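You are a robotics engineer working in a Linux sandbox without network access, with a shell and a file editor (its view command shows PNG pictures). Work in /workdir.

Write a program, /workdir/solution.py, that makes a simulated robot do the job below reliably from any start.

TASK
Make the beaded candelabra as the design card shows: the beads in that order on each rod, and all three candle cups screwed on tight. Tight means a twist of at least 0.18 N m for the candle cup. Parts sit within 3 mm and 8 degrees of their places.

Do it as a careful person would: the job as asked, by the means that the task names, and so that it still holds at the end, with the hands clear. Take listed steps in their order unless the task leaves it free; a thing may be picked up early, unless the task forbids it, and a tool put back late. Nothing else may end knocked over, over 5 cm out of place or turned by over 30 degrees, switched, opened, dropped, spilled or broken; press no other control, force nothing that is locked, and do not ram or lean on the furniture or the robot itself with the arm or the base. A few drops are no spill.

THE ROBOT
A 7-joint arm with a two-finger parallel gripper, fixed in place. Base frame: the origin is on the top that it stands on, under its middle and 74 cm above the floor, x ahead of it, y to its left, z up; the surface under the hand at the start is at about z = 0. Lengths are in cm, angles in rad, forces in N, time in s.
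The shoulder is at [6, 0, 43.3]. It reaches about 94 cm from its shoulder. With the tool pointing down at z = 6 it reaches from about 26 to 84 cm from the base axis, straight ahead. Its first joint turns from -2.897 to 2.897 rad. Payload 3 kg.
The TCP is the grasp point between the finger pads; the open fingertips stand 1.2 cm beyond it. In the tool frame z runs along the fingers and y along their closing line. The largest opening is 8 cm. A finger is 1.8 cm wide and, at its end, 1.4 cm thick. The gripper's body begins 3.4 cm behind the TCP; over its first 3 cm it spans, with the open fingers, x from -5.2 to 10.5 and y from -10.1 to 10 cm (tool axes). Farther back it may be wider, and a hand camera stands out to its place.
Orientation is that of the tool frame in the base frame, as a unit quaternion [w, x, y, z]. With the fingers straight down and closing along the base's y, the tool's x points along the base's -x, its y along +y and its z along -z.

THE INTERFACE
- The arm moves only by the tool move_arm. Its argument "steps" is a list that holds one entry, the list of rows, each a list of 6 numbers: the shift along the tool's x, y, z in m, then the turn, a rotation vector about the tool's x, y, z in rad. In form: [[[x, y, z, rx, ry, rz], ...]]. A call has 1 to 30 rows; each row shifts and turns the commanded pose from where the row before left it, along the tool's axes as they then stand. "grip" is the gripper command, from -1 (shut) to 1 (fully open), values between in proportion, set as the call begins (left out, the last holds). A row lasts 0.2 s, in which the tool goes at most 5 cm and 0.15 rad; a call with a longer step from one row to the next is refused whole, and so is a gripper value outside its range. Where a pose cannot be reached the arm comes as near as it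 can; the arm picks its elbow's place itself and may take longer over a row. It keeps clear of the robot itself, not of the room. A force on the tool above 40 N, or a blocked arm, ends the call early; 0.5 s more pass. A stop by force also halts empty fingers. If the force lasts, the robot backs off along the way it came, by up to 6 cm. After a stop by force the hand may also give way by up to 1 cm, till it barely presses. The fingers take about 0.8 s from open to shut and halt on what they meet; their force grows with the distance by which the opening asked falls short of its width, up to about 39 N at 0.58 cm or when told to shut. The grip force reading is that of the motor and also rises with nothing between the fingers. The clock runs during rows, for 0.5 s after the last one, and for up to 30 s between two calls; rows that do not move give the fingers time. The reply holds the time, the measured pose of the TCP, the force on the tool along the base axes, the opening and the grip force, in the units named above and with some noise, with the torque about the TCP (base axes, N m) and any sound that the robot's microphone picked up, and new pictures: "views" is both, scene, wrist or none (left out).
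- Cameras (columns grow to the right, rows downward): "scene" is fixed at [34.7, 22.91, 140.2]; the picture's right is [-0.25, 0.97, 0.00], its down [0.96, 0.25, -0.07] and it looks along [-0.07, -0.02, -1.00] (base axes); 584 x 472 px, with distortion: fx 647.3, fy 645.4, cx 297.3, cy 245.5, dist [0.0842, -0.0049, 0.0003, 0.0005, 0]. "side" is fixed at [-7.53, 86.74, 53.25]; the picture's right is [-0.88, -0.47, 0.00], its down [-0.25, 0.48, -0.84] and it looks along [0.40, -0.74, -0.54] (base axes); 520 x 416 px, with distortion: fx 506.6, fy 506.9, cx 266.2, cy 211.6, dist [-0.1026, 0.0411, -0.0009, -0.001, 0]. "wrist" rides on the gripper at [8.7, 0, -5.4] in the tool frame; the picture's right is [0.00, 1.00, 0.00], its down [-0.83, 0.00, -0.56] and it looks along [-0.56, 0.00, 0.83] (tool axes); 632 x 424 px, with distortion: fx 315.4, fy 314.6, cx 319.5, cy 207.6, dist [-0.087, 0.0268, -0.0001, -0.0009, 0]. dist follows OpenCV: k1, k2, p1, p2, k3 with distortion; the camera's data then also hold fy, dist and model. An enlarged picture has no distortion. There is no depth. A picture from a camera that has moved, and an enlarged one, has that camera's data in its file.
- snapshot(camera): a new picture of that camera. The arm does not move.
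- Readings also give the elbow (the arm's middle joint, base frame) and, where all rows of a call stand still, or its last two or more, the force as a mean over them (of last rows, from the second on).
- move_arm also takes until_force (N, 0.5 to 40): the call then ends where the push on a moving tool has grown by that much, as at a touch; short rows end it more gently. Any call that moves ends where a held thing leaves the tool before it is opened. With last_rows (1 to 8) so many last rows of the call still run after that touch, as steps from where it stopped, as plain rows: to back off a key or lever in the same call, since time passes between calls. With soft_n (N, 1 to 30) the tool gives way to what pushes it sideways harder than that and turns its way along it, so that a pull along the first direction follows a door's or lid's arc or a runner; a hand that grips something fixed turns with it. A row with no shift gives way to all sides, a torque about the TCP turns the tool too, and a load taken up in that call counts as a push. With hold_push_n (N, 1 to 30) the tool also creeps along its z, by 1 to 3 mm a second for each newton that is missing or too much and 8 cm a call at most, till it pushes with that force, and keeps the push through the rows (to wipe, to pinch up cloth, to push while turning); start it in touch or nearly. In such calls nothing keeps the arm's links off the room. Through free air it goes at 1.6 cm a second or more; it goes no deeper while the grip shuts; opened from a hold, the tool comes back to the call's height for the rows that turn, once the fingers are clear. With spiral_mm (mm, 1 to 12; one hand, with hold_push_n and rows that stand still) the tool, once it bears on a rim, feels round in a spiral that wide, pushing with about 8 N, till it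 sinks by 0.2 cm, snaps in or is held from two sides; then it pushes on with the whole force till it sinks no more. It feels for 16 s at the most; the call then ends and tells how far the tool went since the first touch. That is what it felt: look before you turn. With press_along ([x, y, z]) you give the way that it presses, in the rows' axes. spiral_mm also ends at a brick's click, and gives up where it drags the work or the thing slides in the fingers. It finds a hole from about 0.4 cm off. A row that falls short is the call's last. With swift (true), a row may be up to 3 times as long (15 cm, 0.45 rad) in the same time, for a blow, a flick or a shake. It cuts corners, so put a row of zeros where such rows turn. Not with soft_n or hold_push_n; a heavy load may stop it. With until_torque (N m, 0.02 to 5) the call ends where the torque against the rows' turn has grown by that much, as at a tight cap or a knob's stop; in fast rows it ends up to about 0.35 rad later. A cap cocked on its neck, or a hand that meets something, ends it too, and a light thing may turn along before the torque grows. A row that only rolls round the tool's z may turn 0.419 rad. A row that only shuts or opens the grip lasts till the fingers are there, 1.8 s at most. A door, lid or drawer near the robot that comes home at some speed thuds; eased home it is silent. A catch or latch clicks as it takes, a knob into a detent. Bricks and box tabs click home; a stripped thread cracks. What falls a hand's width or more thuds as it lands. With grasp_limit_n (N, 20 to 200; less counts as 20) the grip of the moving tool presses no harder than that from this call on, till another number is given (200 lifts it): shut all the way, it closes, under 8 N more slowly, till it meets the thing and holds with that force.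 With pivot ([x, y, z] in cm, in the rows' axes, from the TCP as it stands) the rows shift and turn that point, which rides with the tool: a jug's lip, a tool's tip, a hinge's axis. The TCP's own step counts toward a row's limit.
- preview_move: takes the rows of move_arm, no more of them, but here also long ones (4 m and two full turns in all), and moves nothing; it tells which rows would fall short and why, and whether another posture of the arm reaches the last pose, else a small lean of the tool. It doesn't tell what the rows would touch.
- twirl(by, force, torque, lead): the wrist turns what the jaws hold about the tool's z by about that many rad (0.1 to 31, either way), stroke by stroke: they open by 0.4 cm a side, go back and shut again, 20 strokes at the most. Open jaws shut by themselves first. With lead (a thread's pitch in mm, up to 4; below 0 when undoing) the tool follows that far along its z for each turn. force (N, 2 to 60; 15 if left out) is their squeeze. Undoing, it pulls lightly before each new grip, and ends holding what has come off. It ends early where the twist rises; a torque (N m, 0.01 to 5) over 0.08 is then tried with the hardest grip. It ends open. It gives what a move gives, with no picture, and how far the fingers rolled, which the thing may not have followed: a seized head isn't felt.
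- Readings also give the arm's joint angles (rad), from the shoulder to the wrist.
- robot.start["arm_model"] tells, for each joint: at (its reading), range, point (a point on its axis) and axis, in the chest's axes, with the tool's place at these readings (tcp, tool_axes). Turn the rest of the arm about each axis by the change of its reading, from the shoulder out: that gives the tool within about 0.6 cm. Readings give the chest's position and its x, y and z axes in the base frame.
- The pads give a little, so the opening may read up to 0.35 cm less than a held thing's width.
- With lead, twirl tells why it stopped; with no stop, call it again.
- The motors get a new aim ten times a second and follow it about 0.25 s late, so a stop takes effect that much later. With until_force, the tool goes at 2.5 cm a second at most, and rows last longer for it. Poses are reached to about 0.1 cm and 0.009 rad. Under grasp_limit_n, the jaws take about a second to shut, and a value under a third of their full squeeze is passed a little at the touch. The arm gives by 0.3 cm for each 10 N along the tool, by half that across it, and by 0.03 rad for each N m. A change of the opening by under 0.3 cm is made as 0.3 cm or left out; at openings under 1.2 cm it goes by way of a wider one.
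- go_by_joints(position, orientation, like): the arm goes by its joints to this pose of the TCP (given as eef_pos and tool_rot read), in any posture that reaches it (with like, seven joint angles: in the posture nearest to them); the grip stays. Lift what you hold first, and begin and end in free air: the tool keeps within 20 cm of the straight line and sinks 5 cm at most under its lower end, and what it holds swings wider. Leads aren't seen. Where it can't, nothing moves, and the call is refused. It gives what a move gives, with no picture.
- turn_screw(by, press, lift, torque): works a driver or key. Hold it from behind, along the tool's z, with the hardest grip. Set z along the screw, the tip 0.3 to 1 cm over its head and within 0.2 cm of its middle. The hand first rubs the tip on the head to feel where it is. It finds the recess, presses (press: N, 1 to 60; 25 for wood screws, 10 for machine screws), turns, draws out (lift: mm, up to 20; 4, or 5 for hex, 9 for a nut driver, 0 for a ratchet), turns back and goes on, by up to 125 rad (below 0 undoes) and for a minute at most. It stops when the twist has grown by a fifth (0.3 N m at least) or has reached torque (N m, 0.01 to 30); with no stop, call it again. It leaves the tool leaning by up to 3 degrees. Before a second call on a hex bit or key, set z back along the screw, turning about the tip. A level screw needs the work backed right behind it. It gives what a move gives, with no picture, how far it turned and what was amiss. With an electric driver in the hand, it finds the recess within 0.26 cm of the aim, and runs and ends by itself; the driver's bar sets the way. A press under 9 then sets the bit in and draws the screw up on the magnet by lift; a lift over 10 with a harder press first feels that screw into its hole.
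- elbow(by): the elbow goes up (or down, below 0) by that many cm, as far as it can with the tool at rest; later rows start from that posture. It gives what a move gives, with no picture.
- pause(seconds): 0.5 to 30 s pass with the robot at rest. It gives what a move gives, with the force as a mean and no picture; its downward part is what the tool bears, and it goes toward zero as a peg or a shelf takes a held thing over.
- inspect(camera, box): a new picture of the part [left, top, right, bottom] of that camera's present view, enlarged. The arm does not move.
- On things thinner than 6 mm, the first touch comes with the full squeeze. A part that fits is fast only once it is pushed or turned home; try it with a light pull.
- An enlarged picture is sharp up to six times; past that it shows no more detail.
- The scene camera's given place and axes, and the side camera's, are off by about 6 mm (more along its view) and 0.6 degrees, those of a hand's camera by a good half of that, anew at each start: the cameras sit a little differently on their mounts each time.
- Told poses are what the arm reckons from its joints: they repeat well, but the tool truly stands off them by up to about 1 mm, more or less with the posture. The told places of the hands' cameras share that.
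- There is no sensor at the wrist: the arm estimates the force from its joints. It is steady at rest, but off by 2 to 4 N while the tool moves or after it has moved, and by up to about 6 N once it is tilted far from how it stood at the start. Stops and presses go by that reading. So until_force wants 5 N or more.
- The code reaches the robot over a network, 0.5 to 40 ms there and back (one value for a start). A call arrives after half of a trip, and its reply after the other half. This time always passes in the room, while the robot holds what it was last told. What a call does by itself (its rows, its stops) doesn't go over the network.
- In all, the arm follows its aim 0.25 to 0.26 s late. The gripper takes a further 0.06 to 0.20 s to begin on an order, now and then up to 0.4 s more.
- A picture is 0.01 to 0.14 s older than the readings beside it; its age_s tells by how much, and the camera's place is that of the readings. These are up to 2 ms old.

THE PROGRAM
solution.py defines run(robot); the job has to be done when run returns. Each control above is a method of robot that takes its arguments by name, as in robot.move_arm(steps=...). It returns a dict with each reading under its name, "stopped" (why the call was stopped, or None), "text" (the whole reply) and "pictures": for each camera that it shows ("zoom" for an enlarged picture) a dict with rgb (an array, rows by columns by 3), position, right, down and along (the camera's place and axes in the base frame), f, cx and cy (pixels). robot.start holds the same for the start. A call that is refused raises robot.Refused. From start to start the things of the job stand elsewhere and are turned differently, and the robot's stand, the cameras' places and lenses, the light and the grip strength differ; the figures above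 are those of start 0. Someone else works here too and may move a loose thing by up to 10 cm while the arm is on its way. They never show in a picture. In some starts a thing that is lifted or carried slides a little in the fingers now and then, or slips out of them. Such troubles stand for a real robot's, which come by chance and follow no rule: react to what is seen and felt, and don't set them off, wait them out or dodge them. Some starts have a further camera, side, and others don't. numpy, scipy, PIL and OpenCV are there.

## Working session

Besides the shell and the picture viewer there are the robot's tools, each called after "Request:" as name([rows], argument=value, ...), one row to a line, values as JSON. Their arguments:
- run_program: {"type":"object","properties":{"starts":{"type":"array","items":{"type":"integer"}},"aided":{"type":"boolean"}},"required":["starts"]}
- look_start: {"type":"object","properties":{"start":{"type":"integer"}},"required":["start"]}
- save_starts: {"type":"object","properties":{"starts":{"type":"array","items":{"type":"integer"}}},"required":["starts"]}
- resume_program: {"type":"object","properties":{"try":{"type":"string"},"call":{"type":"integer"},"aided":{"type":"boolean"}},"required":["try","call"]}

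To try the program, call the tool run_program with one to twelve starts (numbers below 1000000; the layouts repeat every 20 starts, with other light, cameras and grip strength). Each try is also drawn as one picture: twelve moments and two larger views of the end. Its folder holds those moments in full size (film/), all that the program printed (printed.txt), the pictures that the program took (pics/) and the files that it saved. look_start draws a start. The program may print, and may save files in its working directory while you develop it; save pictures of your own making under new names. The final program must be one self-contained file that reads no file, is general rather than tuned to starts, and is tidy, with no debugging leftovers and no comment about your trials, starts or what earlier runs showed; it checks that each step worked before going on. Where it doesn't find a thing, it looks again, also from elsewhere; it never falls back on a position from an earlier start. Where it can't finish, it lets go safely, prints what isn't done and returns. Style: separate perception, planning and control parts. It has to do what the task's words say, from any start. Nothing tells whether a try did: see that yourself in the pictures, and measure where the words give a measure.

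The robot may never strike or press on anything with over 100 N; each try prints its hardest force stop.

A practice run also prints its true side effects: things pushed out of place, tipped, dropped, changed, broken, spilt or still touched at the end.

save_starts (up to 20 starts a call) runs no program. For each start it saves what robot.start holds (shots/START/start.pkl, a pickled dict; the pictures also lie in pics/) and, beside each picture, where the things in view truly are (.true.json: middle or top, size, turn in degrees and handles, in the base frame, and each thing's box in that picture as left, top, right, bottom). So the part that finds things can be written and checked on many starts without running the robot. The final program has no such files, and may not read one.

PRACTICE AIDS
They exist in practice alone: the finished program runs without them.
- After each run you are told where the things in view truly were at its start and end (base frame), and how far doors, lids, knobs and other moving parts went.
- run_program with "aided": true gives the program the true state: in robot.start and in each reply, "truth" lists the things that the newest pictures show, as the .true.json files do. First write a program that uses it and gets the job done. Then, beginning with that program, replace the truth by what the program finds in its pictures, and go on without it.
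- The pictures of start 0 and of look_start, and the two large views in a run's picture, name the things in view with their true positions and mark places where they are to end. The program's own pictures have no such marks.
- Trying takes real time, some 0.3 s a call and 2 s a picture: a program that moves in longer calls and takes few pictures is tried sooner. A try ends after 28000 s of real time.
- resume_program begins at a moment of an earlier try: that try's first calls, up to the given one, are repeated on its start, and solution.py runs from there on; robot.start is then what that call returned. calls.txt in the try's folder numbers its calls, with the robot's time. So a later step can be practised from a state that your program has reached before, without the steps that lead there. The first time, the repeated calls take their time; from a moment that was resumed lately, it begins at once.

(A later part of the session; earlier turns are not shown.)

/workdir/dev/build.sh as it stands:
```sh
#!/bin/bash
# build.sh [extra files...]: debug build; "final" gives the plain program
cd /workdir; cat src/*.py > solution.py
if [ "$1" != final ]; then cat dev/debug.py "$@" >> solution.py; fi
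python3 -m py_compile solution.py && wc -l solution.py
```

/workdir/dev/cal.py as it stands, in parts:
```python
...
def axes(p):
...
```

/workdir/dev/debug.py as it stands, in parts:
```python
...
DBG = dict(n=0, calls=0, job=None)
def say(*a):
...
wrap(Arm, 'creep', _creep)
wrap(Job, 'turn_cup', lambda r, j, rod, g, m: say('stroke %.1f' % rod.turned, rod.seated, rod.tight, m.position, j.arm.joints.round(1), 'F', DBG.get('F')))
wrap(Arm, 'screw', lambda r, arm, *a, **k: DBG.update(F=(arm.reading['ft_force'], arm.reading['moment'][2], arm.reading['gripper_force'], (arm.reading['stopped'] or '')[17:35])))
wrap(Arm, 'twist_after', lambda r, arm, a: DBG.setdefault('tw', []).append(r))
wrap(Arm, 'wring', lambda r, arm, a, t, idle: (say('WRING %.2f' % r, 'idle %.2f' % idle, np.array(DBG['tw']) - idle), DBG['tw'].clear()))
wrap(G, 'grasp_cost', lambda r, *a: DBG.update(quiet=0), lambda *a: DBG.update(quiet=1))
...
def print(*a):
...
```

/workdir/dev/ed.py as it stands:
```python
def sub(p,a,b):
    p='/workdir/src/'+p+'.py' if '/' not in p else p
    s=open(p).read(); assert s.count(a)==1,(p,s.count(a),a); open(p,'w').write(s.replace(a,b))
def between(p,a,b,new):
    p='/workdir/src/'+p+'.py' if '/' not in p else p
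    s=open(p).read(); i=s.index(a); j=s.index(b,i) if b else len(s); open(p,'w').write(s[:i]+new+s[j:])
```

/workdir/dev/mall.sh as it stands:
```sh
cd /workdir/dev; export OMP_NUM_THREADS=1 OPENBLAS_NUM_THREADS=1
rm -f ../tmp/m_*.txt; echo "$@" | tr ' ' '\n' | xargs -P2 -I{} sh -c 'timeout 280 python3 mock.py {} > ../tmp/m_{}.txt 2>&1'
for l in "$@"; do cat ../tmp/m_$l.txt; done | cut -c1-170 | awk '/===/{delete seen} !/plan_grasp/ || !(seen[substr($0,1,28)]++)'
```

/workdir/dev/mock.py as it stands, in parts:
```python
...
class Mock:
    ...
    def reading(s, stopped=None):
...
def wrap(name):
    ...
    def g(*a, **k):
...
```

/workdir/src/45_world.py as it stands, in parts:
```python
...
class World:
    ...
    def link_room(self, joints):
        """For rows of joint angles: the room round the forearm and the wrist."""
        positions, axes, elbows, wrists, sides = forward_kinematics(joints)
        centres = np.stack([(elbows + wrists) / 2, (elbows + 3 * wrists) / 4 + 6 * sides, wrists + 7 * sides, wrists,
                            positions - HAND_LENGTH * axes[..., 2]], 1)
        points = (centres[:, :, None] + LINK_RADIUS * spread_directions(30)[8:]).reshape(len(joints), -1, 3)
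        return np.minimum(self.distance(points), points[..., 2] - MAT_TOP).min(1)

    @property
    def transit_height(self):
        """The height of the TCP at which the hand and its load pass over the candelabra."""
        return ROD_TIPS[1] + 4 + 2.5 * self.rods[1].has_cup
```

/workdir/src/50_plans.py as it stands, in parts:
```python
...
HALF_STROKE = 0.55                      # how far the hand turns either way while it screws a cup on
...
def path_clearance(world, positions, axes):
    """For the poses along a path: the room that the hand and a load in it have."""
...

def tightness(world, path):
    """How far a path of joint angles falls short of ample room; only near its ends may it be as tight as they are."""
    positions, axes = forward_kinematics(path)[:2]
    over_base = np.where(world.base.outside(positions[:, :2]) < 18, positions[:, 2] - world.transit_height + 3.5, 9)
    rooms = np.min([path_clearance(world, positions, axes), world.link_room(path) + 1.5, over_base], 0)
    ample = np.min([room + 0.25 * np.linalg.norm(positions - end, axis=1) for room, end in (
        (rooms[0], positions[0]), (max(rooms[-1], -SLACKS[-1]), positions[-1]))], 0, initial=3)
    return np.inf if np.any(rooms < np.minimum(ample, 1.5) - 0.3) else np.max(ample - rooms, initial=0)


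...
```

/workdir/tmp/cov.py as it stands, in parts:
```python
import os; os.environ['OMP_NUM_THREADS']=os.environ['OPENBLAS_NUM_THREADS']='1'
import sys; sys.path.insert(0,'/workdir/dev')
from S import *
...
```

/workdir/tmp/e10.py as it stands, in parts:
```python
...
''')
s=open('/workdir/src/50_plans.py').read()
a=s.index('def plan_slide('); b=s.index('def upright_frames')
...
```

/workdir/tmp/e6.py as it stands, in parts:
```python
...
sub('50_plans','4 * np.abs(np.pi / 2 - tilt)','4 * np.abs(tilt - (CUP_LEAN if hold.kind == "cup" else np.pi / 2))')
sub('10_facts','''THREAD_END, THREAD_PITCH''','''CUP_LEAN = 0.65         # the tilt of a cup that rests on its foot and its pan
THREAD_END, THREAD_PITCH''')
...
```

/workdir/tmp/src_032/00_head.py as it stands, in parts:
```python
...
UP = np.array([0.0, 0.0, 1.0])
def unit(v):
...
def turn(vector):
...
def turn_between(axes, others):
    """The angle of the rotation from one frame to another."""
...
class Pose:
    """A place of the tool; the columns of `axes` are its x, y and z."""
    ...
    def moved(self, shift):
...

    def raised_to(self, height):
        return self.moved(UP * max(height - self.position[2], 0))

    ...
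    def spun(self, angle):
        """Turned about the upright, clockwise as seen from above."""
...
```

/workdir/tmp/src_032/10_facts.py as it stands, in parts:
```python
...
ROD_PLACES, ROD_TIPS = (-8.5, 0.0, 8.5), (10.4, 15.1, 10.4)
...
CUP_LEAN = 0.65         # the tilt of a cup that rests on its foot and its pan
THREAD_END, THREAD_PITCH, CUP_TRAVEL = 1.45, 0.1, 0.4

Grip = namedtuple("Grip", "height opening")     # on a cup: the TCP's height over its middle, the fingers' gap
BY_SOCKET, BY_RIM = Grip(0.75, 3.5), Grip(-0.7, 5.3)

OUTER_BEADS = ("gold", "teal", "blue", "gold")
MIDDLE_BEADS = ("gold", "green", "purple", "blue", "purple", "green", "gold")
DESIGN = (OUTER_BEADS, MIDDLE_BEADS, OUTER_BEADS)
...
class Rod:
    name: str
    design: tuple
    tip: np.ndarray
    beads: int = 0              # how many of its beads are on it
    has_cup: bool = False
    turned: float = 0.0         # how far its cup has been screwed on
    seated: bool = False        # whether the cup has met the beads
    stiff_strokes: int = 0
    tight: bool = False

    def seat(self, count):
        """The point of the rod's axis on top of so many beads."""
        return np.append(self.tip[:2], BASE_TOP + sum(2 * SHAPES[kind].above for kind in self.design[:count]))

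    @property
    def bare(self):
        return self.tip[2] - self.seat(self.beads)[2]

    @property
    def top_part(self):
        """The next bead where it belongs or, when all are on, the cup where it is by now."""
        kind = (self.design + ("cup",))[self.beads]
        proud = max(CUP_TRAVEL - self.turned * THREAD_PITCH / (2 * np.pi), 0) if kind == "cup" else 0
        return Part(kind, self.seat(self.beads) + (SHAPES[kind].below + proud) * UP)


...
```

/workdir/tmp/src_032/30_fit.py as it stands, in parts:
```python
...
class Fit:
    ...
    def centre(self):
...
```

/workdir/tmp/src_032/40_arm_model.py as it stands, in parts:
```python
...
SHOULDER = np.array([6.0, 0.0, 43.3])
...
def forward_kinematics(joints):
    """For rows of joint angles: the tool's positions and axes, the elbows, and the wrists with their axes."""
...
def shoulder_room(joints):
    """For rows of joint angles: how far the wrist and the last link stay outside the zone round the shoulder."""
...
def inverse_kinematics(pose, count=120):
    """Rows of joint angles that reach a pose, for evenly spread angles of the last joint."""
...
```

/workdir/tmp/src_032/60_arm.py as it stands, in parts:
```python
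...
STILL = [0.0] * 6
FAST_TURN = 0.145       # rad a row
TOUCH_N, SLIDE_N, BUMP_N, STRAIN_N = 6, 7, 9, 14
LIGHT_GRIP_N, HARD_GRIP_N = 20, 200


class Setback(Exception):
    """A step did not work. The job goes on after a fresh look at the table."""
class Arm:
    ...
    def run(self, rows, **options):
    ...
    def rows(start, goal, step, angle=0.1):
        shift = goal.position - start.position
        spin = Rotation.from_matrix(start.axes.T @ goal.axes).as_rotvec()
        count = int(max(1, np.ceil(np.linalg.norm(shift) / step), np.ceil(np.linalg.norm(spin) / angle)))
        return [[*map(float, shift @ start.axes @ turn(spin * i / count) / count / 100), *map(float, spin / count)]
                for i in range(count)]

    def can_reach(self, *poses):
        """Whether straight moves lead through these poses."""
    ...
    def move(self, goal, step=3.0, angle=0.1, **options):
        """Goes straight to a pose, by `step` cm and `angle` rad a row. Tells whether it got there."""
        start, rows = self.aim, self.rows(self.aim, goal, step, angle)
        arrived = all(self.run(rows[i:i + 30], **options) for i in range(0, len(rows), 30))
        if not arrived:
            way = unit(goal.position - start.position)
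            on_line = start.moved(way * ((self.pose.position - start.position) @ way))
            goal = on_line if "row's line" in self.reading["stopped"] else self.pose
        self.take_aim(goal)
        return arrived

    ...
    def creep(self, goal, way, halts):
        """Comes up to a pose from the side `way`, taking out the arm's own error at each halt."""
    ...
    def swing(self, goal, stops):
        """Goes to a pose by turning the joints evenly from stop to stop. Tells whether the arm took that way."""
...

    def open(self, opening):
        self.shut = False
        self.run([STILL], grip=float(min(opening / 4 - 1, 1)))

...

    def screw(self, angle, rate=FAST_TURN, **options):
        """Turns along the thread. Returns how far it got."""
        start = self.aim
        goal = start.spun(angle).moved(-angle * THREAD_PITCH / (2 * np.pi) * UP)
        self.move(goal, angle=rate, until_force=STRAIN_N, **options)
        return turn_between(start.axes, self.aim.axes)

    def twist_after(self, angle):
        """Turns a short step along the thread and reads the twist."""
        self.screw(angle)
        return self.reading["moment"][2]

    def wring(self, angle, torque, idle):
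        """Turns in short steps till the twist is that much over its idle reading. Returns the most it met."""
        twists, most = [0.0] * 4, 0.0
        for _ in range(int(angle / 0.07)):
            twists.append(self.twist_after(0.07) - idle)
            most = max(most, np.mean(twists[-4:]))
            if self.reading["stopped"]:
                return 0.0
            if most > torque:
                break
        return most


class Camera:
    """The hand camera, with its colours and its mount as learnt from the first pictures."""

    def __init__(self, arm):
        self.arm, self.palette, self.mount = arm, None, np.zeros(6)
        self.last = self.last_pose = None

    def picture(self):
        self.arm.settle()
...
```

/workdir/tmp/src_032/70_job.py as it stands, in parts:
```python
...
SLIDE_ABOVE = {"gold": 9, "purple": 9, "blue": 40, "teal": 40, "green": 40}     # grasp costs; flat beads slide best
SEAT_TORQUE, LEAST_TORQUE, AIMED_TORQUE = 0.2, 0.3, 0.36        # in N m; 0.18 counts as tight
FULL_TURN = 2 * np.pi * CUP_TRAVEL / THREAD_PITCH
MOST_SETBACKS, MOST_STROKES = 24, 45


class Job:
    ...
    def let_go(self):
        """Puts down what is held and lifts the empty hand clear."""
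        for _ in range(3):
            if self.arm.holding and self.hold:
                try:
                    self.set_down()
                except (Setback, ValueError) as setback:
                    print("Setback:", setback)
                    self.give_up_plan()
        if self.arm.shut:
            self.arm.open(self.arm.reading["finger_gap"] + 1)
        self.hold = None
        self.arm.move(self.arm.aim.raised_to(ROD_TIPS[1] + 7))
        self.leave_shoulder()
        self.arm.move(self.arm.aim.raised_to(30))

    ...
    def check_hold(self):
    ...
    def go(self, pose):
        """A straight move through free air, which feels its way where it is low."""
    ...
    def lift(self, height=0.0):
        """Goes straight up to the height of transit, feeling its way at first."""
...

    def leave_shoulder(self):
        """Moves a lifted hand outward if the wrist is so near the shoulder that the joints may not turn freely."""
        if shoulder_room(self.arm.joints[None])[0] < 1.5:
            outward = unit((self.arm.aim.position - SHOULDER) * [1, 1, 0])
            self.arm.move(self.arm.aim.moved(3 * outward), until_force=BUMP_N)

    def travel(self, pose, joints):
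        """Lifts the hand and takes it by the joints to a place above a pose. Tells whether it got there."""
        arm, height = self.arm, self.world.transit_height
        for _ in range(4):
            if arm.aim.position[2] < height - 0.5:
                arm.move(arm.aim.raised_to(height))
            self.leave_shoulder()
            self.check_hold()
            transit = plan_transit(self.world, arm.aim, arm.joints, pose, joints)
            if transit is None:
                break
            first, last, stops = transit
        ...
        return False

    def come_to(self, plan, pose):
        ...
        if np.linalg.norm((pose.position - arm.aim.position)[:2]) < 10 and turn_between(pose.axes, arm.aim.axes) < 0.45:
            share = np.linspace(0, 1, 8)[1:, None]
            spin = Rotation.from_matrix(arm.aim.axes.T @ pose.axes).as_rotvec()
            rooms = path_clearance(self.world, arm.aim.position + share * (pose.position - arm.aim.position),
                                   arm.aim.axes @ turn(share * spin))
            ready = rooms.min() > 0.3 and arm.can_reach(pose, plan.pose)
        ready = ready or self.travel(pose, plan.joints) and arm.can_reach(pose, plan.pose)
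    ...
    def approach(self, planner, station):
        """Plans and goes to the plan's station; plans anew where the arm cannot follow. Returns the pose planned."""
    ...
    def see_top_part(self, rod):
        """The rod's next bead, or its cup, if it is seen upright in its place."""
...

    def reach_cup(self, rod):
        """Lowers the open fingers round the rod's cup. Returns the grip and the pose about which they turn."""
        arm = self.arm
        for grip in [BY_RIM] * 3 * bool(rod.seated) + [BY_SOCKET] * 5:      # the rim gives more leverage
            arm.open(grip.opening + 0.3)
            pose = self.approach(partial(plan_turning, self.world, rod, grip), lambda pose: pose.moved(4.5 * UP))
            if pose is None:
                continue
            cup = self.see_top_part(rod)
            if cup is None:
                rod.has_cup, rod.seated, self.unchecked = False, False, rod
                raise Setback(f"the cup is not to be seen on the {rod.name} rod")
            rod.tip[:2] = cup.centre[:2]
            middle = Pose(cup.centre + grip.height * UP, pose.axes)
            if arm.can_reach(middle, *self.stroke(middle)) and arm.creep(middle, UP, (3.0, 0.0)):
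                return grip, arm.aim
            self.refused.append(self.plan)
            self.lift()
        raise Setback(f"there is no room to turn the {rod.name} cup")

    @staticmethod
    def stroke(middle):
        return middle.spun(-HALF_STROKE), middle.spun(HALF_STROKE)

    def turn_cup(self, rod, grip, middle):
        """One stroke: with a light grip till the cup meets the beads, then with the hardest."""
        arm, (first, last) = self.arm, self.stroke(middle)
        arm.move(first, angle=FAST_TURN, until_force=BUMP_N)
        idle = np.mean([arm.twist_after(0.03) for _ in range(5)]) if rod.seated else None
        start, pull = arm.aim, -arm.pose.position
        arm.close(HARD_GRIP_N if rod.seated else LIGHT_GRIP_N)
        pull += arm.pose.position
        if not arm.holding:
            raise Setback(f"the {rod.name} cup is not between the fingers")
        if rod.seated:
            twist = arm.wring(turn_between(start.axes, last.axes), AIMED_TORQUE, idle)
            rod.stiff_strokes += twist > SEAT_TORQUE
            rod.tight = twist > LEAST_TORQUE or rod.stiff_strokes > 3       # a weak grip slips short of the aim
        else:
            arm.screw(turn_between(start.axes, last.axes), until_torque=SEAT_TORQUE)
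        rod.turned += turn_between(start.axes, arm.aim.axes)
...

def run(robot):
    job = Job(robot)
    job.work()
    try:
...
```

```bash
cd /workdir; cat > tmp/e12.py <<'EOF'
import sys; sys.path.insert(0,'/workdir/dev')
from ed import *
sub('00_head', '''    def raised_to(self, height):''', '''    def way_to(self, goal):
        """The shift, in base axes, and the turn, in its own axes, that lead to another pose."""
        return goal.position - self.position, Rotation.from_matrix(self.axes.T @ goal.axes).as_rotvec()

    def nearest_on_way(self, goal, pose):
        """The pose on the straight way to a goal that lies nearest to the one given."""
        (shift, spin), (shifted, spun) = self.way_to(goal), self.way_to(pose)
        share = np.clip((shifted @ shift + 25 * spun @ spin) / (shift @ shift + 25 * spin @ spin + 1e-9), 0, 1)
        return Pose(self.position + share * shift, self.axes @ turn(share * spin))

    def raised_to(self, height):''')
sub('60_arm', '''        shift = goal.position - start.position
        spin = Rotation.from_matrix(start.axes.T @ goal.axes).as_rotvec()
''', '''        shift, spin = start.way_to(goal)
''')
sub('60_arm', '''            way = unit(goal.position - start.position)
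            on_line = start.moved(way * ((self.pose.position - start.position) @ way))
            goal = on_line if "row's line" in self.reading["stopped"] else self.pose
''', '''            goal = start.nearest_on_way(goal, self.pose) if "row's line" in self.reading["stopped"] else self.pose
''')
sub('70_job', '''            share = np.linspace(0, 1, 8)[1:, None]
            spin = Rotation.from_matrix(arm.aim.axes.T @ pose.axes).as_rotvec()
            rooms = path_clearance(self.world, arm.aim.position + share * (pose.position - arm.aim.position),
                                   arm.aim.axes @ turn(share * spin))
''', '''            share, (shift, spin) = np.linspace(0, 1, 8)[1:, None], arm.aim.way_to(pose)
            rooms = path_clearance(self.world, arm.aim.position + share * shift, arm.aim.axes @ turn(share * spin))
''')
sub('60_arm', '''TOUCH_N, SLIDE_N, BUMP_N, STRAIN_N = 6, 7, 9, 14
LIGHT_GRIP_N, HARD_GRIP_N = 20, 200
''', '''TOUCH_N, SLIDE_N, BUMP_N, STRAIN_N = 6, 7, 9, 17
''')
between('60_arm', '    def open(self, opening):', '    def screw(', '''    def work_fingers(self, command, **options):
        """Gives the gripper a command. Tells whether it ran its course."""
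        done = self.run([STILL], grip=command, **options)
        if not done:
            self.aim = self.pose
        return done

    def open(self, opening):
        self.shut = False
        any(self.work_fingers(float(min(opening / 4 - 1, 1))) for _ in range(3))

    def close(self, force=LIGHT_GRIP_N):
        self.shut = True
        return self.work_fingers(-1, grasp_limit_n=force)

''')
between('60_arm', '    def screw(', 'class Camera', '''    def screw(self, angle, rate=FAST_TURN, **options):
        """Turns along the thread. Returns how far it got."""
        start = self.aim
        goal = start.spun(angle).moved(-angle * THREAD_PITCH / (2 * np.pi) * UP)
        self.move(goal, angle=rate, until_force=STRAIN_N, **options)
        return turn_between(start.axes, self.aim.axes)

    def twist_after(self, angle):
        """Turns a short step along the thread and reads the twist."""
        self.screw(angle)
        return self.reading["moment"][2]

    def idle_twist(self):
        """What the twist reads while the hand turns with nothing in its fingers."""
        return np.mean([self.twist_after(0.03) for _ in range(5)])

    def wring(self, angle, torque, idle):
        """Turns in short steps till the twist is that much over its idle reading. Returns the most it read."""
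        twists, most = [idle] * 4, idle
        for _ in range(int(angle / 0.07)):
            twists.append(self.twist_after(0.07))
            if self.reading["stopped"]:
                break
            most = max(most, np.mean(twists[-4:]))
            if most > idle + torque:
                break
        return most


''')
between('10_facts', 'Grip = namedtuple', '\nOUTER_BEADS', '''FULL_TURN = 2 * np.pi * CUP_TRAVEL / THREAD_PITCH       # from the start of the thread till a cup meets the beads

LIGHT_GRIP_N, FIRM_GRIP_N, HARD_GRIP_N = 20, 28, 200
Grip = namedtuple("Grip", "height opening force")       # on a cup: the TCP over its middle, the open gap, the squeeze
LIGHT_BY_SOCKET, HARD_BY_SOCKET = Grip(0.75, 3.5, LIGHT_GRIP_N), Grip(0.75, 3.5, HARD_GRIP_N)
FIRM_BY_RIM = Grip(-0.7, 5.3, FIRM_GRIP_N)
''')
sub('10_facts', 'THREAD_PITCH, CUP_TRAVEL = 1.45, 0.1, 0.4\n\n', 'THREAD_PITCH, CUP_TRAVEL = 1.45, 0.1, 0.4\n')
sub('10_facts', '''    seated: bool = False        # whether the cup has met the beads
    stiff_strokes: int = 0
''', '''    stiff_strokes: int = 0      # how often the fingers have slipped on the cup under a twist
''')
sub('10_facts', '''    @property
    def top_part(self):''', '''    @property
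    def grips(self):
        """The grips for the cup's next stroke, the best first. The rim gives leverage where the socket slips."""
        if self.turned < FULL_TURN + 1:
            return (LIGHT_BY_SOCKET,)
        return (HARD_BY_SOCKET,) if self.turned < FULL_TURN + 5 else (FIRM_BY_RIM, HARD_BY_SOCKET)

    @property
    def top_part(self):''')
sub('70_job', '''SEAT_TORQUE, LEAST_TORQUE, AIMED_TORQUE = 0.2, 0.3, 0.36        # in N m; 0.18 counts as tight
FULL_TURN = 2 * np.pi * CUP_TRAVEL / THREAD_PITCH
MOST_SETBACKS, MOST_STROKES = 24, 45
''', '''STIFF_TORQUE, LEAST_TORQUE, AIMED_TORQUE = 0.2, 0.3, 0.37       # in N m; 0.18 counts as tight
MOST_SETBACKS, MOST_STROKES = 24, 50
''')
between('70_job', '    def reach_cup(', '\n\ndef run(robot)', '''    def reach_cup(self, rod):
        """Lowers the open fingers round the rod's cup. Returns the grip and the pose about which they turn."""
        arm = self.arm
        for grip in [grip for grip in rod.grips for _ in range(4)]:
            arm.open(grip.opening + 0.3)
            pose = self.approach(partial(plan_turning, self.world, rod, grip), lambda pose: pose.moved(4.5 * UP))
            if pose is None:
                continue
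            cup = self.see_top_part(rod)
            if cup is None:
                rod.has_cup, self.unchecked = False, rod
                raise Setback(f"the cup is not to be seen on the {rod.name} rod")
            rod.tip[:2] = cup.centre[:2]
            middle = Pose(cup.centre + grip.height * UP, pose.axes)
            if arm.can_reach(middle, *self.stroke(middle)) and arm.creep(middle, UP, (3.0, 0.0)):
                return grip, arm.aim
            self.refused.append(self.plan)
            self.lift()
        raise Setback(f"there is no room to turn the {rod.name} cup")

    @staticmethod
    def stroke(middle):
        return middle.spun(-HALF_STROKE), middle.spun(HALF_STROKE)

    def turn_cup(self, rod, grip, middle):
        """One stroke. With more than a light grip it measures the twist. Tells whether no force stopped it."""
        arm, (first, last) = self.arm, self.stroke(middle)
        arm.move(first, angle=FAST_TURN, until_force=BUMP_N)
        measured = grip.force > LIGHT_GRIP_N
        idle = most = arm.idle_twist() if measured else 0.0
        start, pull = arm.aim, -arm.pose.position
        free = arm.close(grip.force)
        pull += arm.pose.position
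        if not arm.holding:
            raise Setback(f"the {rod.name} cup is not between the fingers")
        if free and measured:
            most = arm.wring(turn_between(start.axes, last.axes), AIMED_TORQUE, idle)
        elif free:
            arm.screw(turn_between(start.axes, last.axes))
        free = not arm.reading["stopped"]
        rod.turned += turn_between(start.axes, arm.aim.axes)
        pull += arm.pose.position
        arm.open(grip.opening)
        if free:
            middle.position[:2] += 0.6 * (pull - arm.pose.position)[:2]     # the cup draws the hand onto its axis
        if most - idle > STIFF_TORQUE:
            twist = most - max(idle, arm.idle_twist())      # the idle reading wanders
            rod.stiff_strokes += twist > STIFF_TORQUE
            rod.tight = twist > LEAST_TORQUE or rod.stiff_strokes > 6       # a weak grip slips short of the aim
        return free

    def tighten(self, rod):
        arm, middle = self.arm, None
        for _ in range(MOST_STROKES):
            if middle is None:
                (grip, middle), posture, stops = self.reach_cup(rod), arm.joints, 0
            before = rod.grips
            stops += not self.turn_cup(rod, grip, middle)
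            if rod.tight:
                self.lift(rod.tip[2] + 7)
                return
            if stops > 1:
                self.refused.append(self.plan)
            drifted = np.abs(arm.joints - posture)[:6].max() > 0.7
            if rod.grips != before:
                grip = rod.grips[0] if rod.grips[0].height == grip.height else None
            if grip is None or stops > 1 or drifted or not arm.can_reach(*self.stroke(middle)):
                self.go(arm.aim.moved(3.5 * UP))
                middle = None
        raise Setback(f"the {rod.name} cup does not get tight")
''')
sub('50_plans', '''def tightness(world, path):''', '''def plan_unfolding(pose, now):
    """Joint angles near the present ones that reach a pose with the arm less folded, or None."""
    joints = inverse_kinematics(pose, 240)
    joints = joints[np.abs(joints - now).max(1) < 0.5]
    return joints[np.argmin(10 * joints[:, 3] - shoulder_room(joints))] if len(joints) else None


def tightness(world, path):''')
EOF
python3 tmp/e12.py
cat > tmp/x_trap.py <<'EOF'


def work(j):
    a = j.arm
    def st(t): print(t, a.pose.position.round(1), a.joints.round(2), shoulder_room(a.joints[None]).round(1), (a.reading['stopped'] or '')[45:140])
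    st('start'); print(a.pose.axes.round(2))
    a.move(a.aim.raised_to(19)); st('up')
    for k in range(6):
        if a.aim.position[2] > 18.5: break
        q = plan_unfolding(a.aim, a.joints); print('plan', q)
        if q is None: break
        print(a.swing(a.aim, [q])); st('swung')
        a.move(a.aim.raised_to(19)); st('up')
Job.work = work
Job.let_go = lambda j: None
Job.left_to_do = lambda j: []
EOF
bash dev/build.sh tmp/x_trap.py
```

```text
2195 solution.py
```

Request:
resume_program(try="035_start55", call=657)

```text
start 55: the program ran to its end; ended at 689 s after 0 calls; force stops 1, the hardest at 56 N; side effects: none; picture: runs/036_start55/film.png
truly, at the start (base frame, cm): candelabra base middle [25.2, 14.7, 7.5], turned 108.0 degrees; spacer bead middle [16.9, 38.6, 1.3], turned -31.0 degrees; round bead middle [22.7, 34.2, 1.5], turned 36.0 degrees; barrel bead middle [-1.4, 30.0, 1.2], turned -153.0 degrees; spacer bead middle [3.0, 36.6, 1.3], turned -173.0 degrees; spacer bead middle [41.6, -2.9, 1.3], turned -129.0 degrees; round bead middle [51.4, -9.5, 2.1], turned 153.0 degrees; barrel bead middle [37.3, 0.2, 2.1], turned -145.0 degrees; spacer bead middle [45.8, -6.2, 1.3], turned -66.0 degrees; spacer bead middle [47.2, -12.6, 1.3], turned -172.0 degrees; round bead middle [20.3, 47.9, 1.5], turned -60.0 degrees; disc bead middle [39.8, 5.3, 1.4], turned 97.0 degrees; barrel bead middle [7.7, 33.3, 2.1], turned -25.0 degrees; disc bead middle [49.2, -2.5, 1.4], turned -65.0 degrees; round bead middle [10.4, 36.9, 2.1], turned -128.0 degrees; spacer bead middle [45.3, 8.8, 1.3], turned -71.0 degrees
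truly, at the end (base frame, cm): candelabra base middle [25.2, 14.2, 7.5], turned 107.0 degrees; spacer bead middle [27.7, 6.2, 9.1], turned 147.0 degrees; round bead middle [27.7, 6.2, 4.8], turned 109.0 degrees; barrel bead middle [-1.4, 30.0, 1.2], turned -153.0 degrees; spacer bead middle [3.0, 36.6, 1.3], turned -173.0 degrees; spacer bead middle [27.7, 6.1, 3.1], turned 154.0 degrees; round bead middle [51.4, -9.5, 2.1], turned 153.0 degrees; barrel bead middle [27.7, 6.2, 7.3], turned -147.0 degrees; spacer bead middle [45.8, -6.2, 1.3], turned -66.0 degrees; spacer bead middle [47.2, -12.6, 1.3], turned -172.0 degrees; round bead middle [20.3, 47.9, 1.5], turned -60.0 degrees; disc bead middle [39.8, 5.3, 1.4], turned 97.0 degrees; barrel bead middle [7.7, 33.3, 2.1], turned -25.0 degrees; disc bead middle [49.2, -2.5, 1.4], turned -65.0 degrees; round bead middle [10.4, 36.9, 2.1], turned -128.0 degrees; spacer bead middle [45.3, 8.8, 1.3], turned -71.0 degrees
):
  File "solution.py", line 2177, in run
    try: _run(Spy(robot))
         ~~~~^^^^^^^^^^^^
  File "solution.py", line 2093, in run
    job.work()
    ~~~~~~~~^^
  File "solution.py", line 2185, in work
    st('start'); print(a.pose.axes.round(2))
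                 ~~~~~^^^^^^^^^^^^^^^^^^^^^^
  File "solution.py", line 2171, in print
    if a[0] == 'Setback:':
       ^^^^^^^^^^^^^^^^^^
ValueError: The truth value of an array with more than one element is ambiguous. Use a.any() or a.all()

                                                                                                                                                                                                                                                                                                                                                                                                                                                                                                                                                                                                                                                                                                                                                                                                                                                                                                                                                                                                                                                                                                                                                                                                                                                                                                                                                                                                                                                                                                                                                                                                                                                                                                                                                                                                                                                                                                                                                                                                                                                                                END
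```

```bash
cd /workdir; sed -i "s/print(a.pose.axes.round(2))/print('axes', a.pose.axes.round(2))/; s/print(a.swing(a.aim, \[q\]))/print('sw', a.swing(a.aim, [q]))/" tmp/x_trap.py; head -3 runs/036_start55/printed.txt | cut -c1-200; bash dev/build.sh tmp/x_trap.py; grep -n "def plan_unfolding" -A5 solution.py
```

```text
start [27.7  6.5 14.7] [-0.19  0.11  0.08  3.03 -1.46  0.01 -0.29] [1.9] 
Traceback (most recent call last):
  File "solution.py", line 2177, in run
2195 solution.py
1350:def plan_unfolding(pose, now):
1351-    """Joint angles near the present ones that reach a pose with the arm less folded, or None."""
1352-    joints = inverse_kinematics(pose, 240)
1353-    joints = joints[np.abs(joints - now).max(1) < 0.5]
1354-    return joints[np.argmin(10 * joints[:, 3] - shoulder_room(joints))] if len(joints) else None
1355-
```

Request:
resume_program(try="035_start55", call=657)

```text
start 55: the program ran to its end; ended at 699 s after 13 calls; force stops 0; side effects: none; picture: runs/037_start55/film.png
truly, at the start (base frame, cm): candelabra base middle [25.2, 14.7, 7.5], turned 108.0 degrees; spacer bead middle [16.9, 38.6, 1.3], turned -31.0 degrees; round bead middle [22.7, 34.2, 1.5], turned 36.0 degrees; barrel bead middle [-1.4, 30.0, 1.2], turned -153.0 degrees; spacer bead middle [3.0, 36.6, 1.3], turned -173.0 degrees; spacer bead middle [41.6, -2.9, 1.3], turned -129.0 degrees; round bead middle [51.4, -9.5, 2.1], turned 153.0 degrees; barrel bead middle [37.3, 0.2, 2.1], turned -145.0 degrees; spacer bead middle [45.8, -6.2, 1.3], turned -66.0 degrees; spacer bead middle [47.2, -12.6, 1.3], turned -172.0 degrees; round bead middle [20.3, 47.9, 1.5], turned -60.0 degrees; disc bead middle [39.8, 5.3, 1.4], turned 97.0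 degrees; barrel bead middle [7.7, 33.3, 2.1], turned -25.0 degrees; disc bead middle [49.2, -2.5, 1.4], turned -65.0 degrees; round bead middle [10.4, 36.9, 2.1], turned -128.0 degrees; spacer bead middle [45.3, 8.8, 1.3], turned -71.0 degrees
truly, at the end (base frame, cm): candelabra base middle [25.2, 14.2, 7.5], turned 107.0 degrees; spacer bead middle [27.7, 6.2, 9.1], turned 147.0 degrees; round bead middle [27.7, 6.2, 4.8], turned 109.0 degrees; barrel bead middle [-1.4, 30.0, 1.2], turned -153.0 degrees; spacer bead middle [3.0, 36.6, 1.3], turned -173.0 degrees; spacer bead middle [27.7, 6.1, 3.1], turned 154.0 degrees; round bead middle [51.4, -9.5, 2.1], turned 153.0 degrees; barrel bead middle [27.7, 6.2, 7.3], turned -147.0 degrees; spacer bead middle [45.8, -6.2, 1.3], turned -66.0 degrees; spacer bead middle [47.2, -12.6, 1.3], turned -172.0 degrees; round bead middle [20.3, 47.9, 1.5], turned -60.0 degrees; disc bead middle [39.8, 5.3, 1.4], turned 97.0 degrees; barrel bead middle [7.7, 33.3, 2.1], turned -25.0 degrees; disc bead middle [49.2, -2.5, 1.4], turned -65.0 degrees; round bead middle [10.4, 36.9, 2.1], turned -128.0 degrees; spacer bead middle [45.3, 8.8, 1.3], turned -71.0 degrees
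6.5 14.8] [-0.15  0.1   0.04  3.04 -1.44  0.   -0.31] [1.8] 
plan [-0.08  0.11 -0.03  3.03 -1.46 -0.   -0.29]
sw True
swung [27.8  6.5 14.8] [-0.15  0.1   0.04  3.04 -1.44  0.   -0.31] [1.8] 
[13 698s] !! move_arm [27.75, 6.53, 14.77] [-0.7, -0.3, -0.6] 3.75 ['out of reach, approached as far as the arm can: row 1 (row 1: joint 4 at its end (1 is at the shoulder); short by 2.1 cm and 0.0 rad)']
up [27.8  6.5 14.8] [-0.15  0.1   0.04  3.04 -1.44  0.   -0.31] [1.8] 
The candelabra is complete.
                                                                                                                                                                                                                                                                                                                                                                                                                                                                                                                                                                                                                                                                                                                                                                                                                                                                                                                                                                                                                                                                                                                                                                                                                                                                                                                                                                                                                                                                                                                                                                                                                                                                                                                                                                                                                                                                                                                                                                                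                                                                                                END
```

```bash
cd /workdir; head -12 runs/037_start55/printed.txt | cut -c1-200; python3 - <<'EOF'
import sys; sys.path.insert(0,'/workdir/dev')
from S import *
q=np.array([-0.19,0.11,0.08,3.03,-1.46,0.01,-0.29])
F=forward_kinematics(q[None]); p=Pose(F.positions[0],F.axes[0])
for h in (14.7,17,19,22):
    J=inverse_kinematics(p.raised_to(h),120); J=J[np.abs(J-q).max(1)<2.2]; J=J[np.argsort(J[:,6])]
    print(h,len(J)); print(np.column_stack([J,shoulder_room(J)]).round(2)[::max(len(J)//12,1)])
EOF
```

```text
start [27.7  6.5 14.7] [-0.19  0.11  0.08  3.03 -1.46  0.01 -0.29] [1.9] 
axes [[ 0.08 -1.    0.  ]
 [-1.   -0.08 -0.  ]
 [ 0.    0.   -1.  ]]
[1 689s] !! move_arm [27.74, 6.52, 14.78] [0.4, 0.0, -0.9] 3.75 ['out of reach, approached as far as the arm can: row 1 (row 1: joint 4 at its end (1 is at the shoulder); short by 2.0 cm and 0.0 rad)'
up [27.7  6.5 14.8] [-0.42  0.11  0.31  3.03 -1.48  0.03 -0.29] [1.1] 
plan [-0.1   0.11 -0.    3.03 -1.46 -0.   -0.29]
sw True
swung [27.8  6.5 14.8] [-0.14  0.1   0.04  3.04 -1.44  0.   -0.31] [1.8] 
[3 691s] !! move_arm [27.75, 6.53, 14.77] [-0.7, -0.3, -0.5] 3.75 ['out of reach, approached as far as the arm can: row 1 (row 1: joint 4 at its end (1 is at the shoulder); short by 2.1 cm and 0.0 rad
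up [27.8  6.5 14.8] [-0.14  0.1   0.04  3.04 -1.44  0.   -0.31] [1.8] 
plan [-0.08  0.11 -0.03  3.03 -1.46 -0.   -0.29]
14.7 37
[[-1.55  0.51  1.27  3.03 -1.67  0.49 -0.28 -2.93]
 [-2.07 -0.34  2.06  2.94 -1.68 -0.3   0.06 -0.07]
 [-2.15 -0.3   2.12  2.93 -1.74 -0.26  0.1   0.52]
 [-2.25 -0.28  2.22  2.91 -1.84 -0.23  0.2   1.65]
 [ 0.85  0.27 -0.88  2.9  -1.89 -0.22  0.25  2.2 ]
 [ 0.76  0.26 -0.78  2.86 -2.02 -0.2   0.39  3.83]
 [ 0.7   0.26 -0.69  2.83 -2.15 -0.2   0.54  5.46]
 [ 0.64  0.26 -0.61  2.8  -2.27 -0.19  0.68  7.08]
 [ 0.58  0.26 -0.53  2.78 -2.39 -0.19  0.83  8.31]
 [ 0.53  0.26 -0.45  2.75 -2.5  -0.19  0.97  8.6 ]
 [ 0.49  0.26 -0.37  2.73 -2.62 -0.19  1.11  8.83]
 [ 0.45  0.26 -0.29  2.72 -2.73 -0.19  1.26  9.01]
 [ 0.4   0.27 -0.22  2.7  -2.84 -0.19  1.4   9.14]]
17 40
[[ 1.41  0.5  -1.39  2.91 -1.81 -0.5   0.25  0.17]
 [ 1.38  0.44 -1.37  2.9  -1.87 -0.45  0.3   0.62]
 [-1.83 -0.37  1.83  2.88 -1.98 -0.39  0.39  1.56]
 [-1.86 -0.34  1.87  2.87 -2.03 -0.37  0.44  2.04]
 [ 1.22  0.31 -1.21  2.85 -2.12 -0.34  0.54  3.03]
 [-1.95 -0.29  1.97  2.84 -2.16 -0.32  0.59  3.53]
 [ 1.12  0.27 -1.09  2.82 -2.25 -0.31  0.68  4.56]
 [ 1.09  0.26 -1.05  2.81 -2.29 -0.3   0.73  5.09]
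 [-2.12 -0.24  2.17  2.79 -2.37 -0.29  0.83  5.73]
 [-2.15 -0.24  2.22  2.78 -2.41 -0.28  0.87  5.91]
 [ 0.92  0.23 -0.84  2.77 -2.49 -0.27  0.97  6.29]
 [ 0.82  0.21 -0.7   2.75 -2.61 -0.27  1.11  6.89]
 [ 0.71  0.2  -0.56  2.73 -2.72 -0.26  1.26  7.52]
 [ 0.6   0.19 -0.41  2.72 -2.84 -0.26  1.4   8.18]]
19 42
[[ 1.55  0.52 -1.53  2.89 -1.95 -0.56  0.39  1.06]
 [ 1.54  0.47 -1.52  2.88 -2.   -0.52  0.44  1.51]
 [-1.63 -0.4   1.65  2.86 -2.1  -0.47  0.54  2.41]
 [-1.65 -0.37  1.67  2.85 -2.15 -0.44  0.59  2.85]
 [ 1.46  0.33 -1.42  2.83 -2.23 -0.41  0.68  3.73]
 [ 1.44  0.31 -1.39  2.82 -2.28 -0.4   0.73  4.08]
 [ 1.39  0.27 -1.33  2.8  -2.36 -0.38  0.83  4.23]
 [-1.78 -0.26  1.84  2.79 -2.4  -0.37  0.87  4.33]
 [ 1.31  0.23 -1.22  2.78 -2.49 -0.35  0.97  4.54]
 [ 1.28  0.22 -1.18  2.77 -2.53 -0.35  1.02  4.67]
 [-1.94 -0.19  2.05  2.76 -2.6  -0.34  1.11  4.98]
 [ 1.17  0.18 -1.04  2.75 -2.64 -0.33  1.16  5.16]
 [-2.07 -0.17  2.22  2.74 -2.72 -0.33  1.26  5.6 ]
 [-2.12 -0.16  2.28  2.74 -2.76 -0.32  1.31  5.86]]
22 32
[[ 1.74  0.45 -1.71  2.84 -2.23 -0.57  0.68  3.31]
 [-1.4  -0.42  1.43  2.83 -2.27 -0.55  0.73  3.31]
 [ 1.74  0.39 -1.7   2.82 -2.31 -0.53  0.78  3.3 ]
 [-1.4  -0.36  1.44  2.81 -2.36 -0.51  0.83  3.3 ]
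 [ 1.75  0.33 -1.69  2.8  -2.4  -0.5   0.87  3.3 ]
 [-1.39 -0.31  1.46  2.79 -2.44 -0.49  0.92  3.3 ]
 [ 1.75  0.29 -1.67  2.78 -2.48 -0.48  0.97  3.3 ]
 [-1.39 -0.27  1.48  2.78 -2.52 -0.47  1.02  3.3 ]
 [-1.4  -0.25  1.49  2.77 -2.56 -0.46  1.07  3.3 ]
 [ 1.74  0.23 -1.63  2.76 -2.6  -0.45  1.11  3.3 ]
 [-1.4  -0.21  1.52  2.76 -2.64 -0.44  1.16  3.31]
 [ 1.73  0.19 -1.6   2.75 -2.68 -0.44  1.21  3.31]
 [-1.41 -0.17  1.56  2.75 -2.72 -0.43  1.26  3.32]
 [ 1.72  0.16 -1.56  2.74 -2.76 -0.43  1.31  3.33]
 [-1.43 -0.14  1.6   2.74 -2.8  -0.42  1.36  3.34]
 [ 1.69  0.12 -1.51  2.73 -2.83 -0.42  1.4   3.36]]
```

```bash
cd /workdir; cat > tmp/e13.py <<'EOF'
import sys; sys.path.insert(0,'/workdir/dev')
from ed import *
between('50_plans', 'def plan_unfolding(', 'def tightness(', '''def step_outward(world, pose):
    """A pose a short, level and free way further from the shoulder."""
    shifts = 3 * turn(np.outer([0, 0.5, -0.5, 1.0, -1.0], UP)) @ unit((pose.position - SHOULDER) * [1, 1, 0])
    rooms = path_clearance(world, pose.position + shifts, np.tile(pose.axes, (len(shifts), 1, 1))) if world else 0
    return pose.moved(shifts[np.argmax(np.minimum(rooms, 1.0))])


''')
between('70_job', '    def leave_shoulder(', '    def travel(', '''    def rise(self, height):
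        """Goes up to a height, and outward where the wrist is so near the shoulder that the joints may not turn."""
        arm = self.arm
        for _ in range(5):
            if arm.aim.position[2] < height - 0.5:
                arm.move(arm.aim.raised_to(height))
            risen = arm.aim.position[2] > height - 0.5
            if not risen or shoulder_room(arm.joints[None])[0] < 1.5:
                arm.move(step_outward(self.world, arm.aim), until_force=BUMP_N)
            if risen:
                return

''')
sub('70_job', '''            if arm.aim.position[2] < height - 0.5:
                arm.move(arm.aim.raised_to(height))
            self.leave_shoulder()
            self.check_hold()
''', '''            self.rise(height)
            self.check_hold()
''')
sub('70_job', '''        self.arm.move(self.arm.aim.raised_to(ROD_TIPS[1] + 7))
        self.leave_shoulder()
''', '''        self.rise(ROD_TIPS[1] + 7)
''')
EOF
python3 tmp/e13.py; grep -n leave_shoulder src/*.py dev/*.py
cat > tmp/x_trap.py <<'EOF'


def work(j):
    a = j.arm
    def st(t): print(t, a.pose.position.round(1), a.joints.round(2), shoulder_room(a.joints[None]).round(1), (a.reading['stopped'] or '')[45:140])
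    wrap(Arm, 'move', lambda *x, **k: st('moved'))
    j.rise(19); st('end')
Job.work = work
Job.let_go = lambda j: None
Job.left_to_do = lambda j: []
EOF
bash dev/build.sh tmp/x_trap.py
```

```text
2192 solution.py
```

Request:
resume_program(try="035_start55", call=657)

```text
start 55: the program ran to its end; ended at 698 s after 7 calls; force stops 0; side effects: none; picture: runs/038_start55/film.png
truly, at the start (base frame, cm): candelabra base middle [25.2, 14.7, 7.5], turned 108.0 degrees; spacer bead middle [16.9, 38.6, 1.3], turned -31.0 degrees; round bead middle [22.7, 34.2, 1.5], turned 36.0 degrees; barrel bead middle [-1.4, 30.0, 1.2], turned -153.0 degrees; spacer bead middle [3.0, 36.6, 1.3], turned -173.0 degrees; spacer bead middle [41.6, -2.9, 1.3], turned -129.0 degrees; round bead middle [51.4, -9.5, 2.1], turned 153.0 degrees; barrel bead middle [37.3, 0.2, 2.1], turned -145.0 degrees; spacer bead middle [45.8, -6.2, 1.3], turned -66.0 degrees; spacer bead middle [47.2, -12.6, 1.3], turned -172.0 degrees; round bead middle [20.3, 47.9, 1.5], turned -60.0 degrees; disc bead middle [39.8, 5.3, 1.4], turned 97.0 degrees; barrel bead middle [7.7, 33.3, 2.1], turned -25.0 degrees; disc bead middle [49.2, -2.5, 1.4], turned -65.0 degrees; round bead middle [10.4, 36.9, 2.1], turned -128.0 degrees; spacer bead middle [45.3, 8.8, 1.3], turned -71.0 degrees
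truly, at the end (base frame, cm): candelabra base middle [25.2, 14.2, 7.5], turned 107.0 degrees; spacer bead middle [27.7, 6.2, 9.1], turned 147.0 degrees; round bead middle [27.7, 6.2, 4.8], turned 109.0 degrees; barrel bead middle [-1.4, 30.0, 1.2], turned -153.0 degrees; spacer bead middle [3.0, 36.6, 1.3], turned -173.0 degrees; spacer bead middle [27.7, 6.1, 3.1], turned 154.0 degrees; round bead middle [51.4, -9.5, 2.1], turned 153.0 degrees; barrel bead middle [27.7, 6.2, 7.3], turned -147.0 degrees; spacer bead middle [45.8, -6.2, 1.3], turned -66.0 degrees; spacer bead middle [47.2, -12.6, 1.3], turned -172.0 degrees; round bead middle [20.3, 47.9, 1.5], turned -60.0 degrees; disc bead middle [39.8, 5.3, 1.4], turned 97.0 degrees; barrel bead middle [7.7, 33.3, 2.1], turned -25.0 degrees; disc bead middle [49.2, -2.5, 1.4], turned -65.0 degrees; round bead middle [10.4, 36.9, 2.1], turned -128.0 degrees; spacer bead middle [45.3, 8.8, 1.3], turned -71.0 degrees
33.49, 8.28, 15.26] [-0.4, 1.1, 0.2] 3.75 ["out of reach, approached as far as the arm can: row 1 (row 1: the arm would meet the robot's body; short by 1.7 cm and 0.0 rad)"]
moved [33.5  8.3 15.3] [-0.52  0.13  0.56  2.97 -0.87  0.09 -0.74] [1.9] 
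moved [36.3  9.2 15.3] [-0.53  0.18  0.6   2.9  -0.8   0.14 -0.78] [4.3] 
moved [36.4  9.1 19. ] [-0.29 -0.07  0.64  2.97  0.2   0.23 -1.5 ] [5.7] 
end [36.4  9.1 19. ] [-0.29 -0.07  0.64  2.97  0.2   0.23 -1.5 ] [5.7] 
The candelabra is complete.
                                                                                                                                                                                                                                                                                                                                                                                                                                                                                                                                                                                                                                                                                                                                                                                                                                                                                                                                                                                                                                                                                                                                                                                                                                                                                                                                                                                                                                                                                                                                                                                                                                                                                                                                                                                                                                                                                                                                                                                                                                                                                END
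```

```bash
cd /workdir; grep -E '^(moved|end)' runs/038_start55/printed.txt | cut -c1-200
```

```text
moved [27.7  6.5 14.8] [-0.42  0.11  0.31  3.03 -1.48  0.03 -0.29] [1.1] 
moved [30.6  7.4 14.8] [-0.44  0.13  0.39  3.   -1.17  0.05 -0.52] [1.3] 
moved [30.6  7.4 14.9] [-0.44  0.12  0.4   3.01 -1.14  0.05 -0.55] [1.1] 
moved [33.5  8.2 15. ] [-0.48  0.15  0.51  2.96 -0.95  0.09 -0.68] [2.5] 
moved [33.5  8.3 15.3] [-0.52  0.13  0.56  2.97 -0.87  0.09 -0.74] [1.9] 
moved [36.3  9.2 15.3] [-0.53  0.18  0.6   2.9  -0.8   0.14 -0.78] [4.3] 
moved [36.4  9.1 19. ] [-0.29 -0.07  0.64  2.97  0.2   0.23 -1.5 ] [5.7] 
end [36.4  9.1 19. ] [-0.29 -0.07  0.64  2.97  0.2   0.23 -1.5 ] [5.7] 
```

```bash
cd /workdir; sed -i 's/\[:6\].max() > 0.7/[:6].max() > 0.6/' src/70_job.py
python3 - <<'EOF'
import sys; sys.path.insert(0,'/workdir/dev')
from ed import *
p='/workdir/dev/debug.py'
sub(p,"say('stroke %.1f' % rod.turned, rod.seated, rod.tight,","say('stroke %.1f' % rod.turned, 'free' if r else 'STOPPED', g.height, g.force, rod.stiff_strokes, rod.tight,")
sub(p,"(say('WRING %.2f' % r, 'idle %.2f' % idle, np.array(DBG['tw']) - idle), DBG['tw'].clear()))","(say('WRING %.2f' % (r - idle), 'idle %.2f' % idle, np.array(DBG['tw']) - idle), DBG['tw'].clear()))\nwrap(Arm, 'idle_twist', lambda r, arm: (say('IDLE %.2f' % r, np.array(DBG['tw'])), DBG['tw'].clear()))")
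EOF
grep -n "seated\|BY_SOCKET\|BY_RIM\|SEAT_TORQUE" src/*.py dev/debug.py dev/mock.py | cut -c1-150; awk 'length>120{print FILENAME": "FNR}' src/*.py; timeout 500 bash dev/mall.sh 0 6 7 9
```

```text
src/10_facts.py:59:LIGHT_BY_SOCKET, HARD_BY_SOCKET = Grip(0.75, 3.5, LIGHT_GRIP_N), Grip(0.75, 3.5, HARD_GRIP_N)
src/10_facts.py:60:FIRM_BY_RIM = Grip(-0.7, 5.3, FIRM_GRIP_N)
src/10_facts.py:98:            return (LIGHT_BY_SOCKET,)
src/10_facts.py:99:        return (HARD_BY_SOCKET,) if self.turned < FULL_TURN + 5 else (FIRM_BY_RIM, HARD_BY_SOCKET)
=== layout 0
   plan_grasp [32.2 -0.8  2. ] yaw 139 pitch -15 roll 5 cost 19.1 [-0.1 -0.1  0.   3.   0.2  0.6 -2.6] 0.5s
   plan_set_down [ 40.  -11.    2.8] yaw 75 pitch 0 roll 0 cost 8.9 [-0.2  0.  -0.1  2.9  0.   0.3 -1.6] 6.3s
   put down, tilt 90
   plan_grasp [ 39.7 -10.9   2.8] yaw -15 pitch -25 roll 0 cost 10.1 [ 0.7  0.2 -0.8  2.7  2.6  0.1 -2.4] 0.1s
   put down, tilt 17
   TIGHT swing 0.4 [31.4 14.6 37.1] [28.7 15.8 29.6]
   plan_grasp [ 22.2 -21.8   1.5] yaw 10 pitch 25 roll 0 cost 19.5 [-0.3 -0.1 -0.5  2.9 -0.7  0.7 -0.4] 1.7s
   plan_grasp [ 21.7 -21.7   1.7] yaw 0 pitch 0 roll 0 cost 14.8 [-0.1  0.3 -1.   2.6 -2.5 -0.4  1.5] 1.7s
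   slid gold [-2.772  1.148  0.   ] [ 19.478 -20.602   0.45 ]
   plan_grasp [ 19.8 -21.2   1.3] yaw -110 pitch -5 roll 0 cost 11.0 [-1.4  0.1  0.6  2.7  2.6 -0.3 -1.5] 0.4s
0 left [] calls 1254 sim 1439 cpu 44 [26.5 26.5 26.5] far 64 swings 185
=== layout 6
   plan_grasp [ 30.6 -26.9   2. ] yaw -100 pitch -25 roll 0 cost 8.9 [ 0.1  0.4 -0.6  2.5  2.3 -0.3 -0.9] 2.2s
   plan_grasp [ 30.5 -26.9   2.5] yaw 84 pitch 50 roll 0 cost 23.0 [ 0.2  0.1 -0.8  2.8 -1.8  0.7 -0.3] 0.9s
   put down, tilt 86
   plan_grasp [ 44.1 -31.    1.9] yaw -5 pitch 50 roll 0 cost 9.4 [-0.6  0.7  0.   1.8 -0.4  1.5 -0.3] 0.1s
6 left [] calls 1191 sim 1345 cpu 20 [26.5 26.5 26.5] far 60 swings 160
=== layout 7
   plan_grasp [ 28.1 -26.7   1.9] yaw 80 pitch 45 roll 0 cost 18.2 [ 0.5  0.1 -1.2  2.8 -1.8  0.6 -0.3] 2.5s
   plan_grasp [ 28.1 -26.4   1.9] yaw 85 pitch 45 roll 0 cost 19.3 [-0.1  0.  -0.6  2.9 -1.9  0.6 -0.3] 2.1s
   put down, tilt 89
   plan_grasp [ 44.3 -29.4   2.2] yaw -55 pitch 55 roll 0 cost 9.4 [-0.7  0.7  0.   1.7  0.2  1.7  0.2] 0.2s
   plan_grasp [ 21.7 -17.8   1.5] yaw 10 pitch 30 roll 0 cost 10.1 [-0.3 -0.1 -0.4  3.  -0.6  0.8 -0.3] 0.4s
   slid gold [-2.772 -1.148 -0.   ] [ 18.978 -18.898   0.45 ]
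7 left [] calls 1211 sim 1375 cpu 41 [26.5 26.5 26.5] far 61 swings 168
=== layout 9
   plan_grasp [32.7 56.2  2. ] yaw 115 pitch -25 roll 0 cost 8.2 [ 0.7  0.6  0.4  2.1  0.5  0.3 -1.4] 2.2s
   TIGHT swing -0.2 [36.  49.  19.1] [32.7 56.2 19.1]
   plan_grasp [ 26.  -25.9   1.5] yaw -95 pitch -20 roll 0 cost 12.9 [ 0.2  0.3 -0.7  2.7  2.2 -0.2 -1.1] 0.9s
   plan_slide [ 26.  -26.2   2.3] yaw -90 pitch -20 roll 0 cost 21.1 [ 0.3  0.3 -0.8  2.7  2.2 -0.1 -1.1] 2.2s
9 left [] calls 1132 sim 1252 cpu 34 [26.5 26.5 26.5] far 62 swings 125
```

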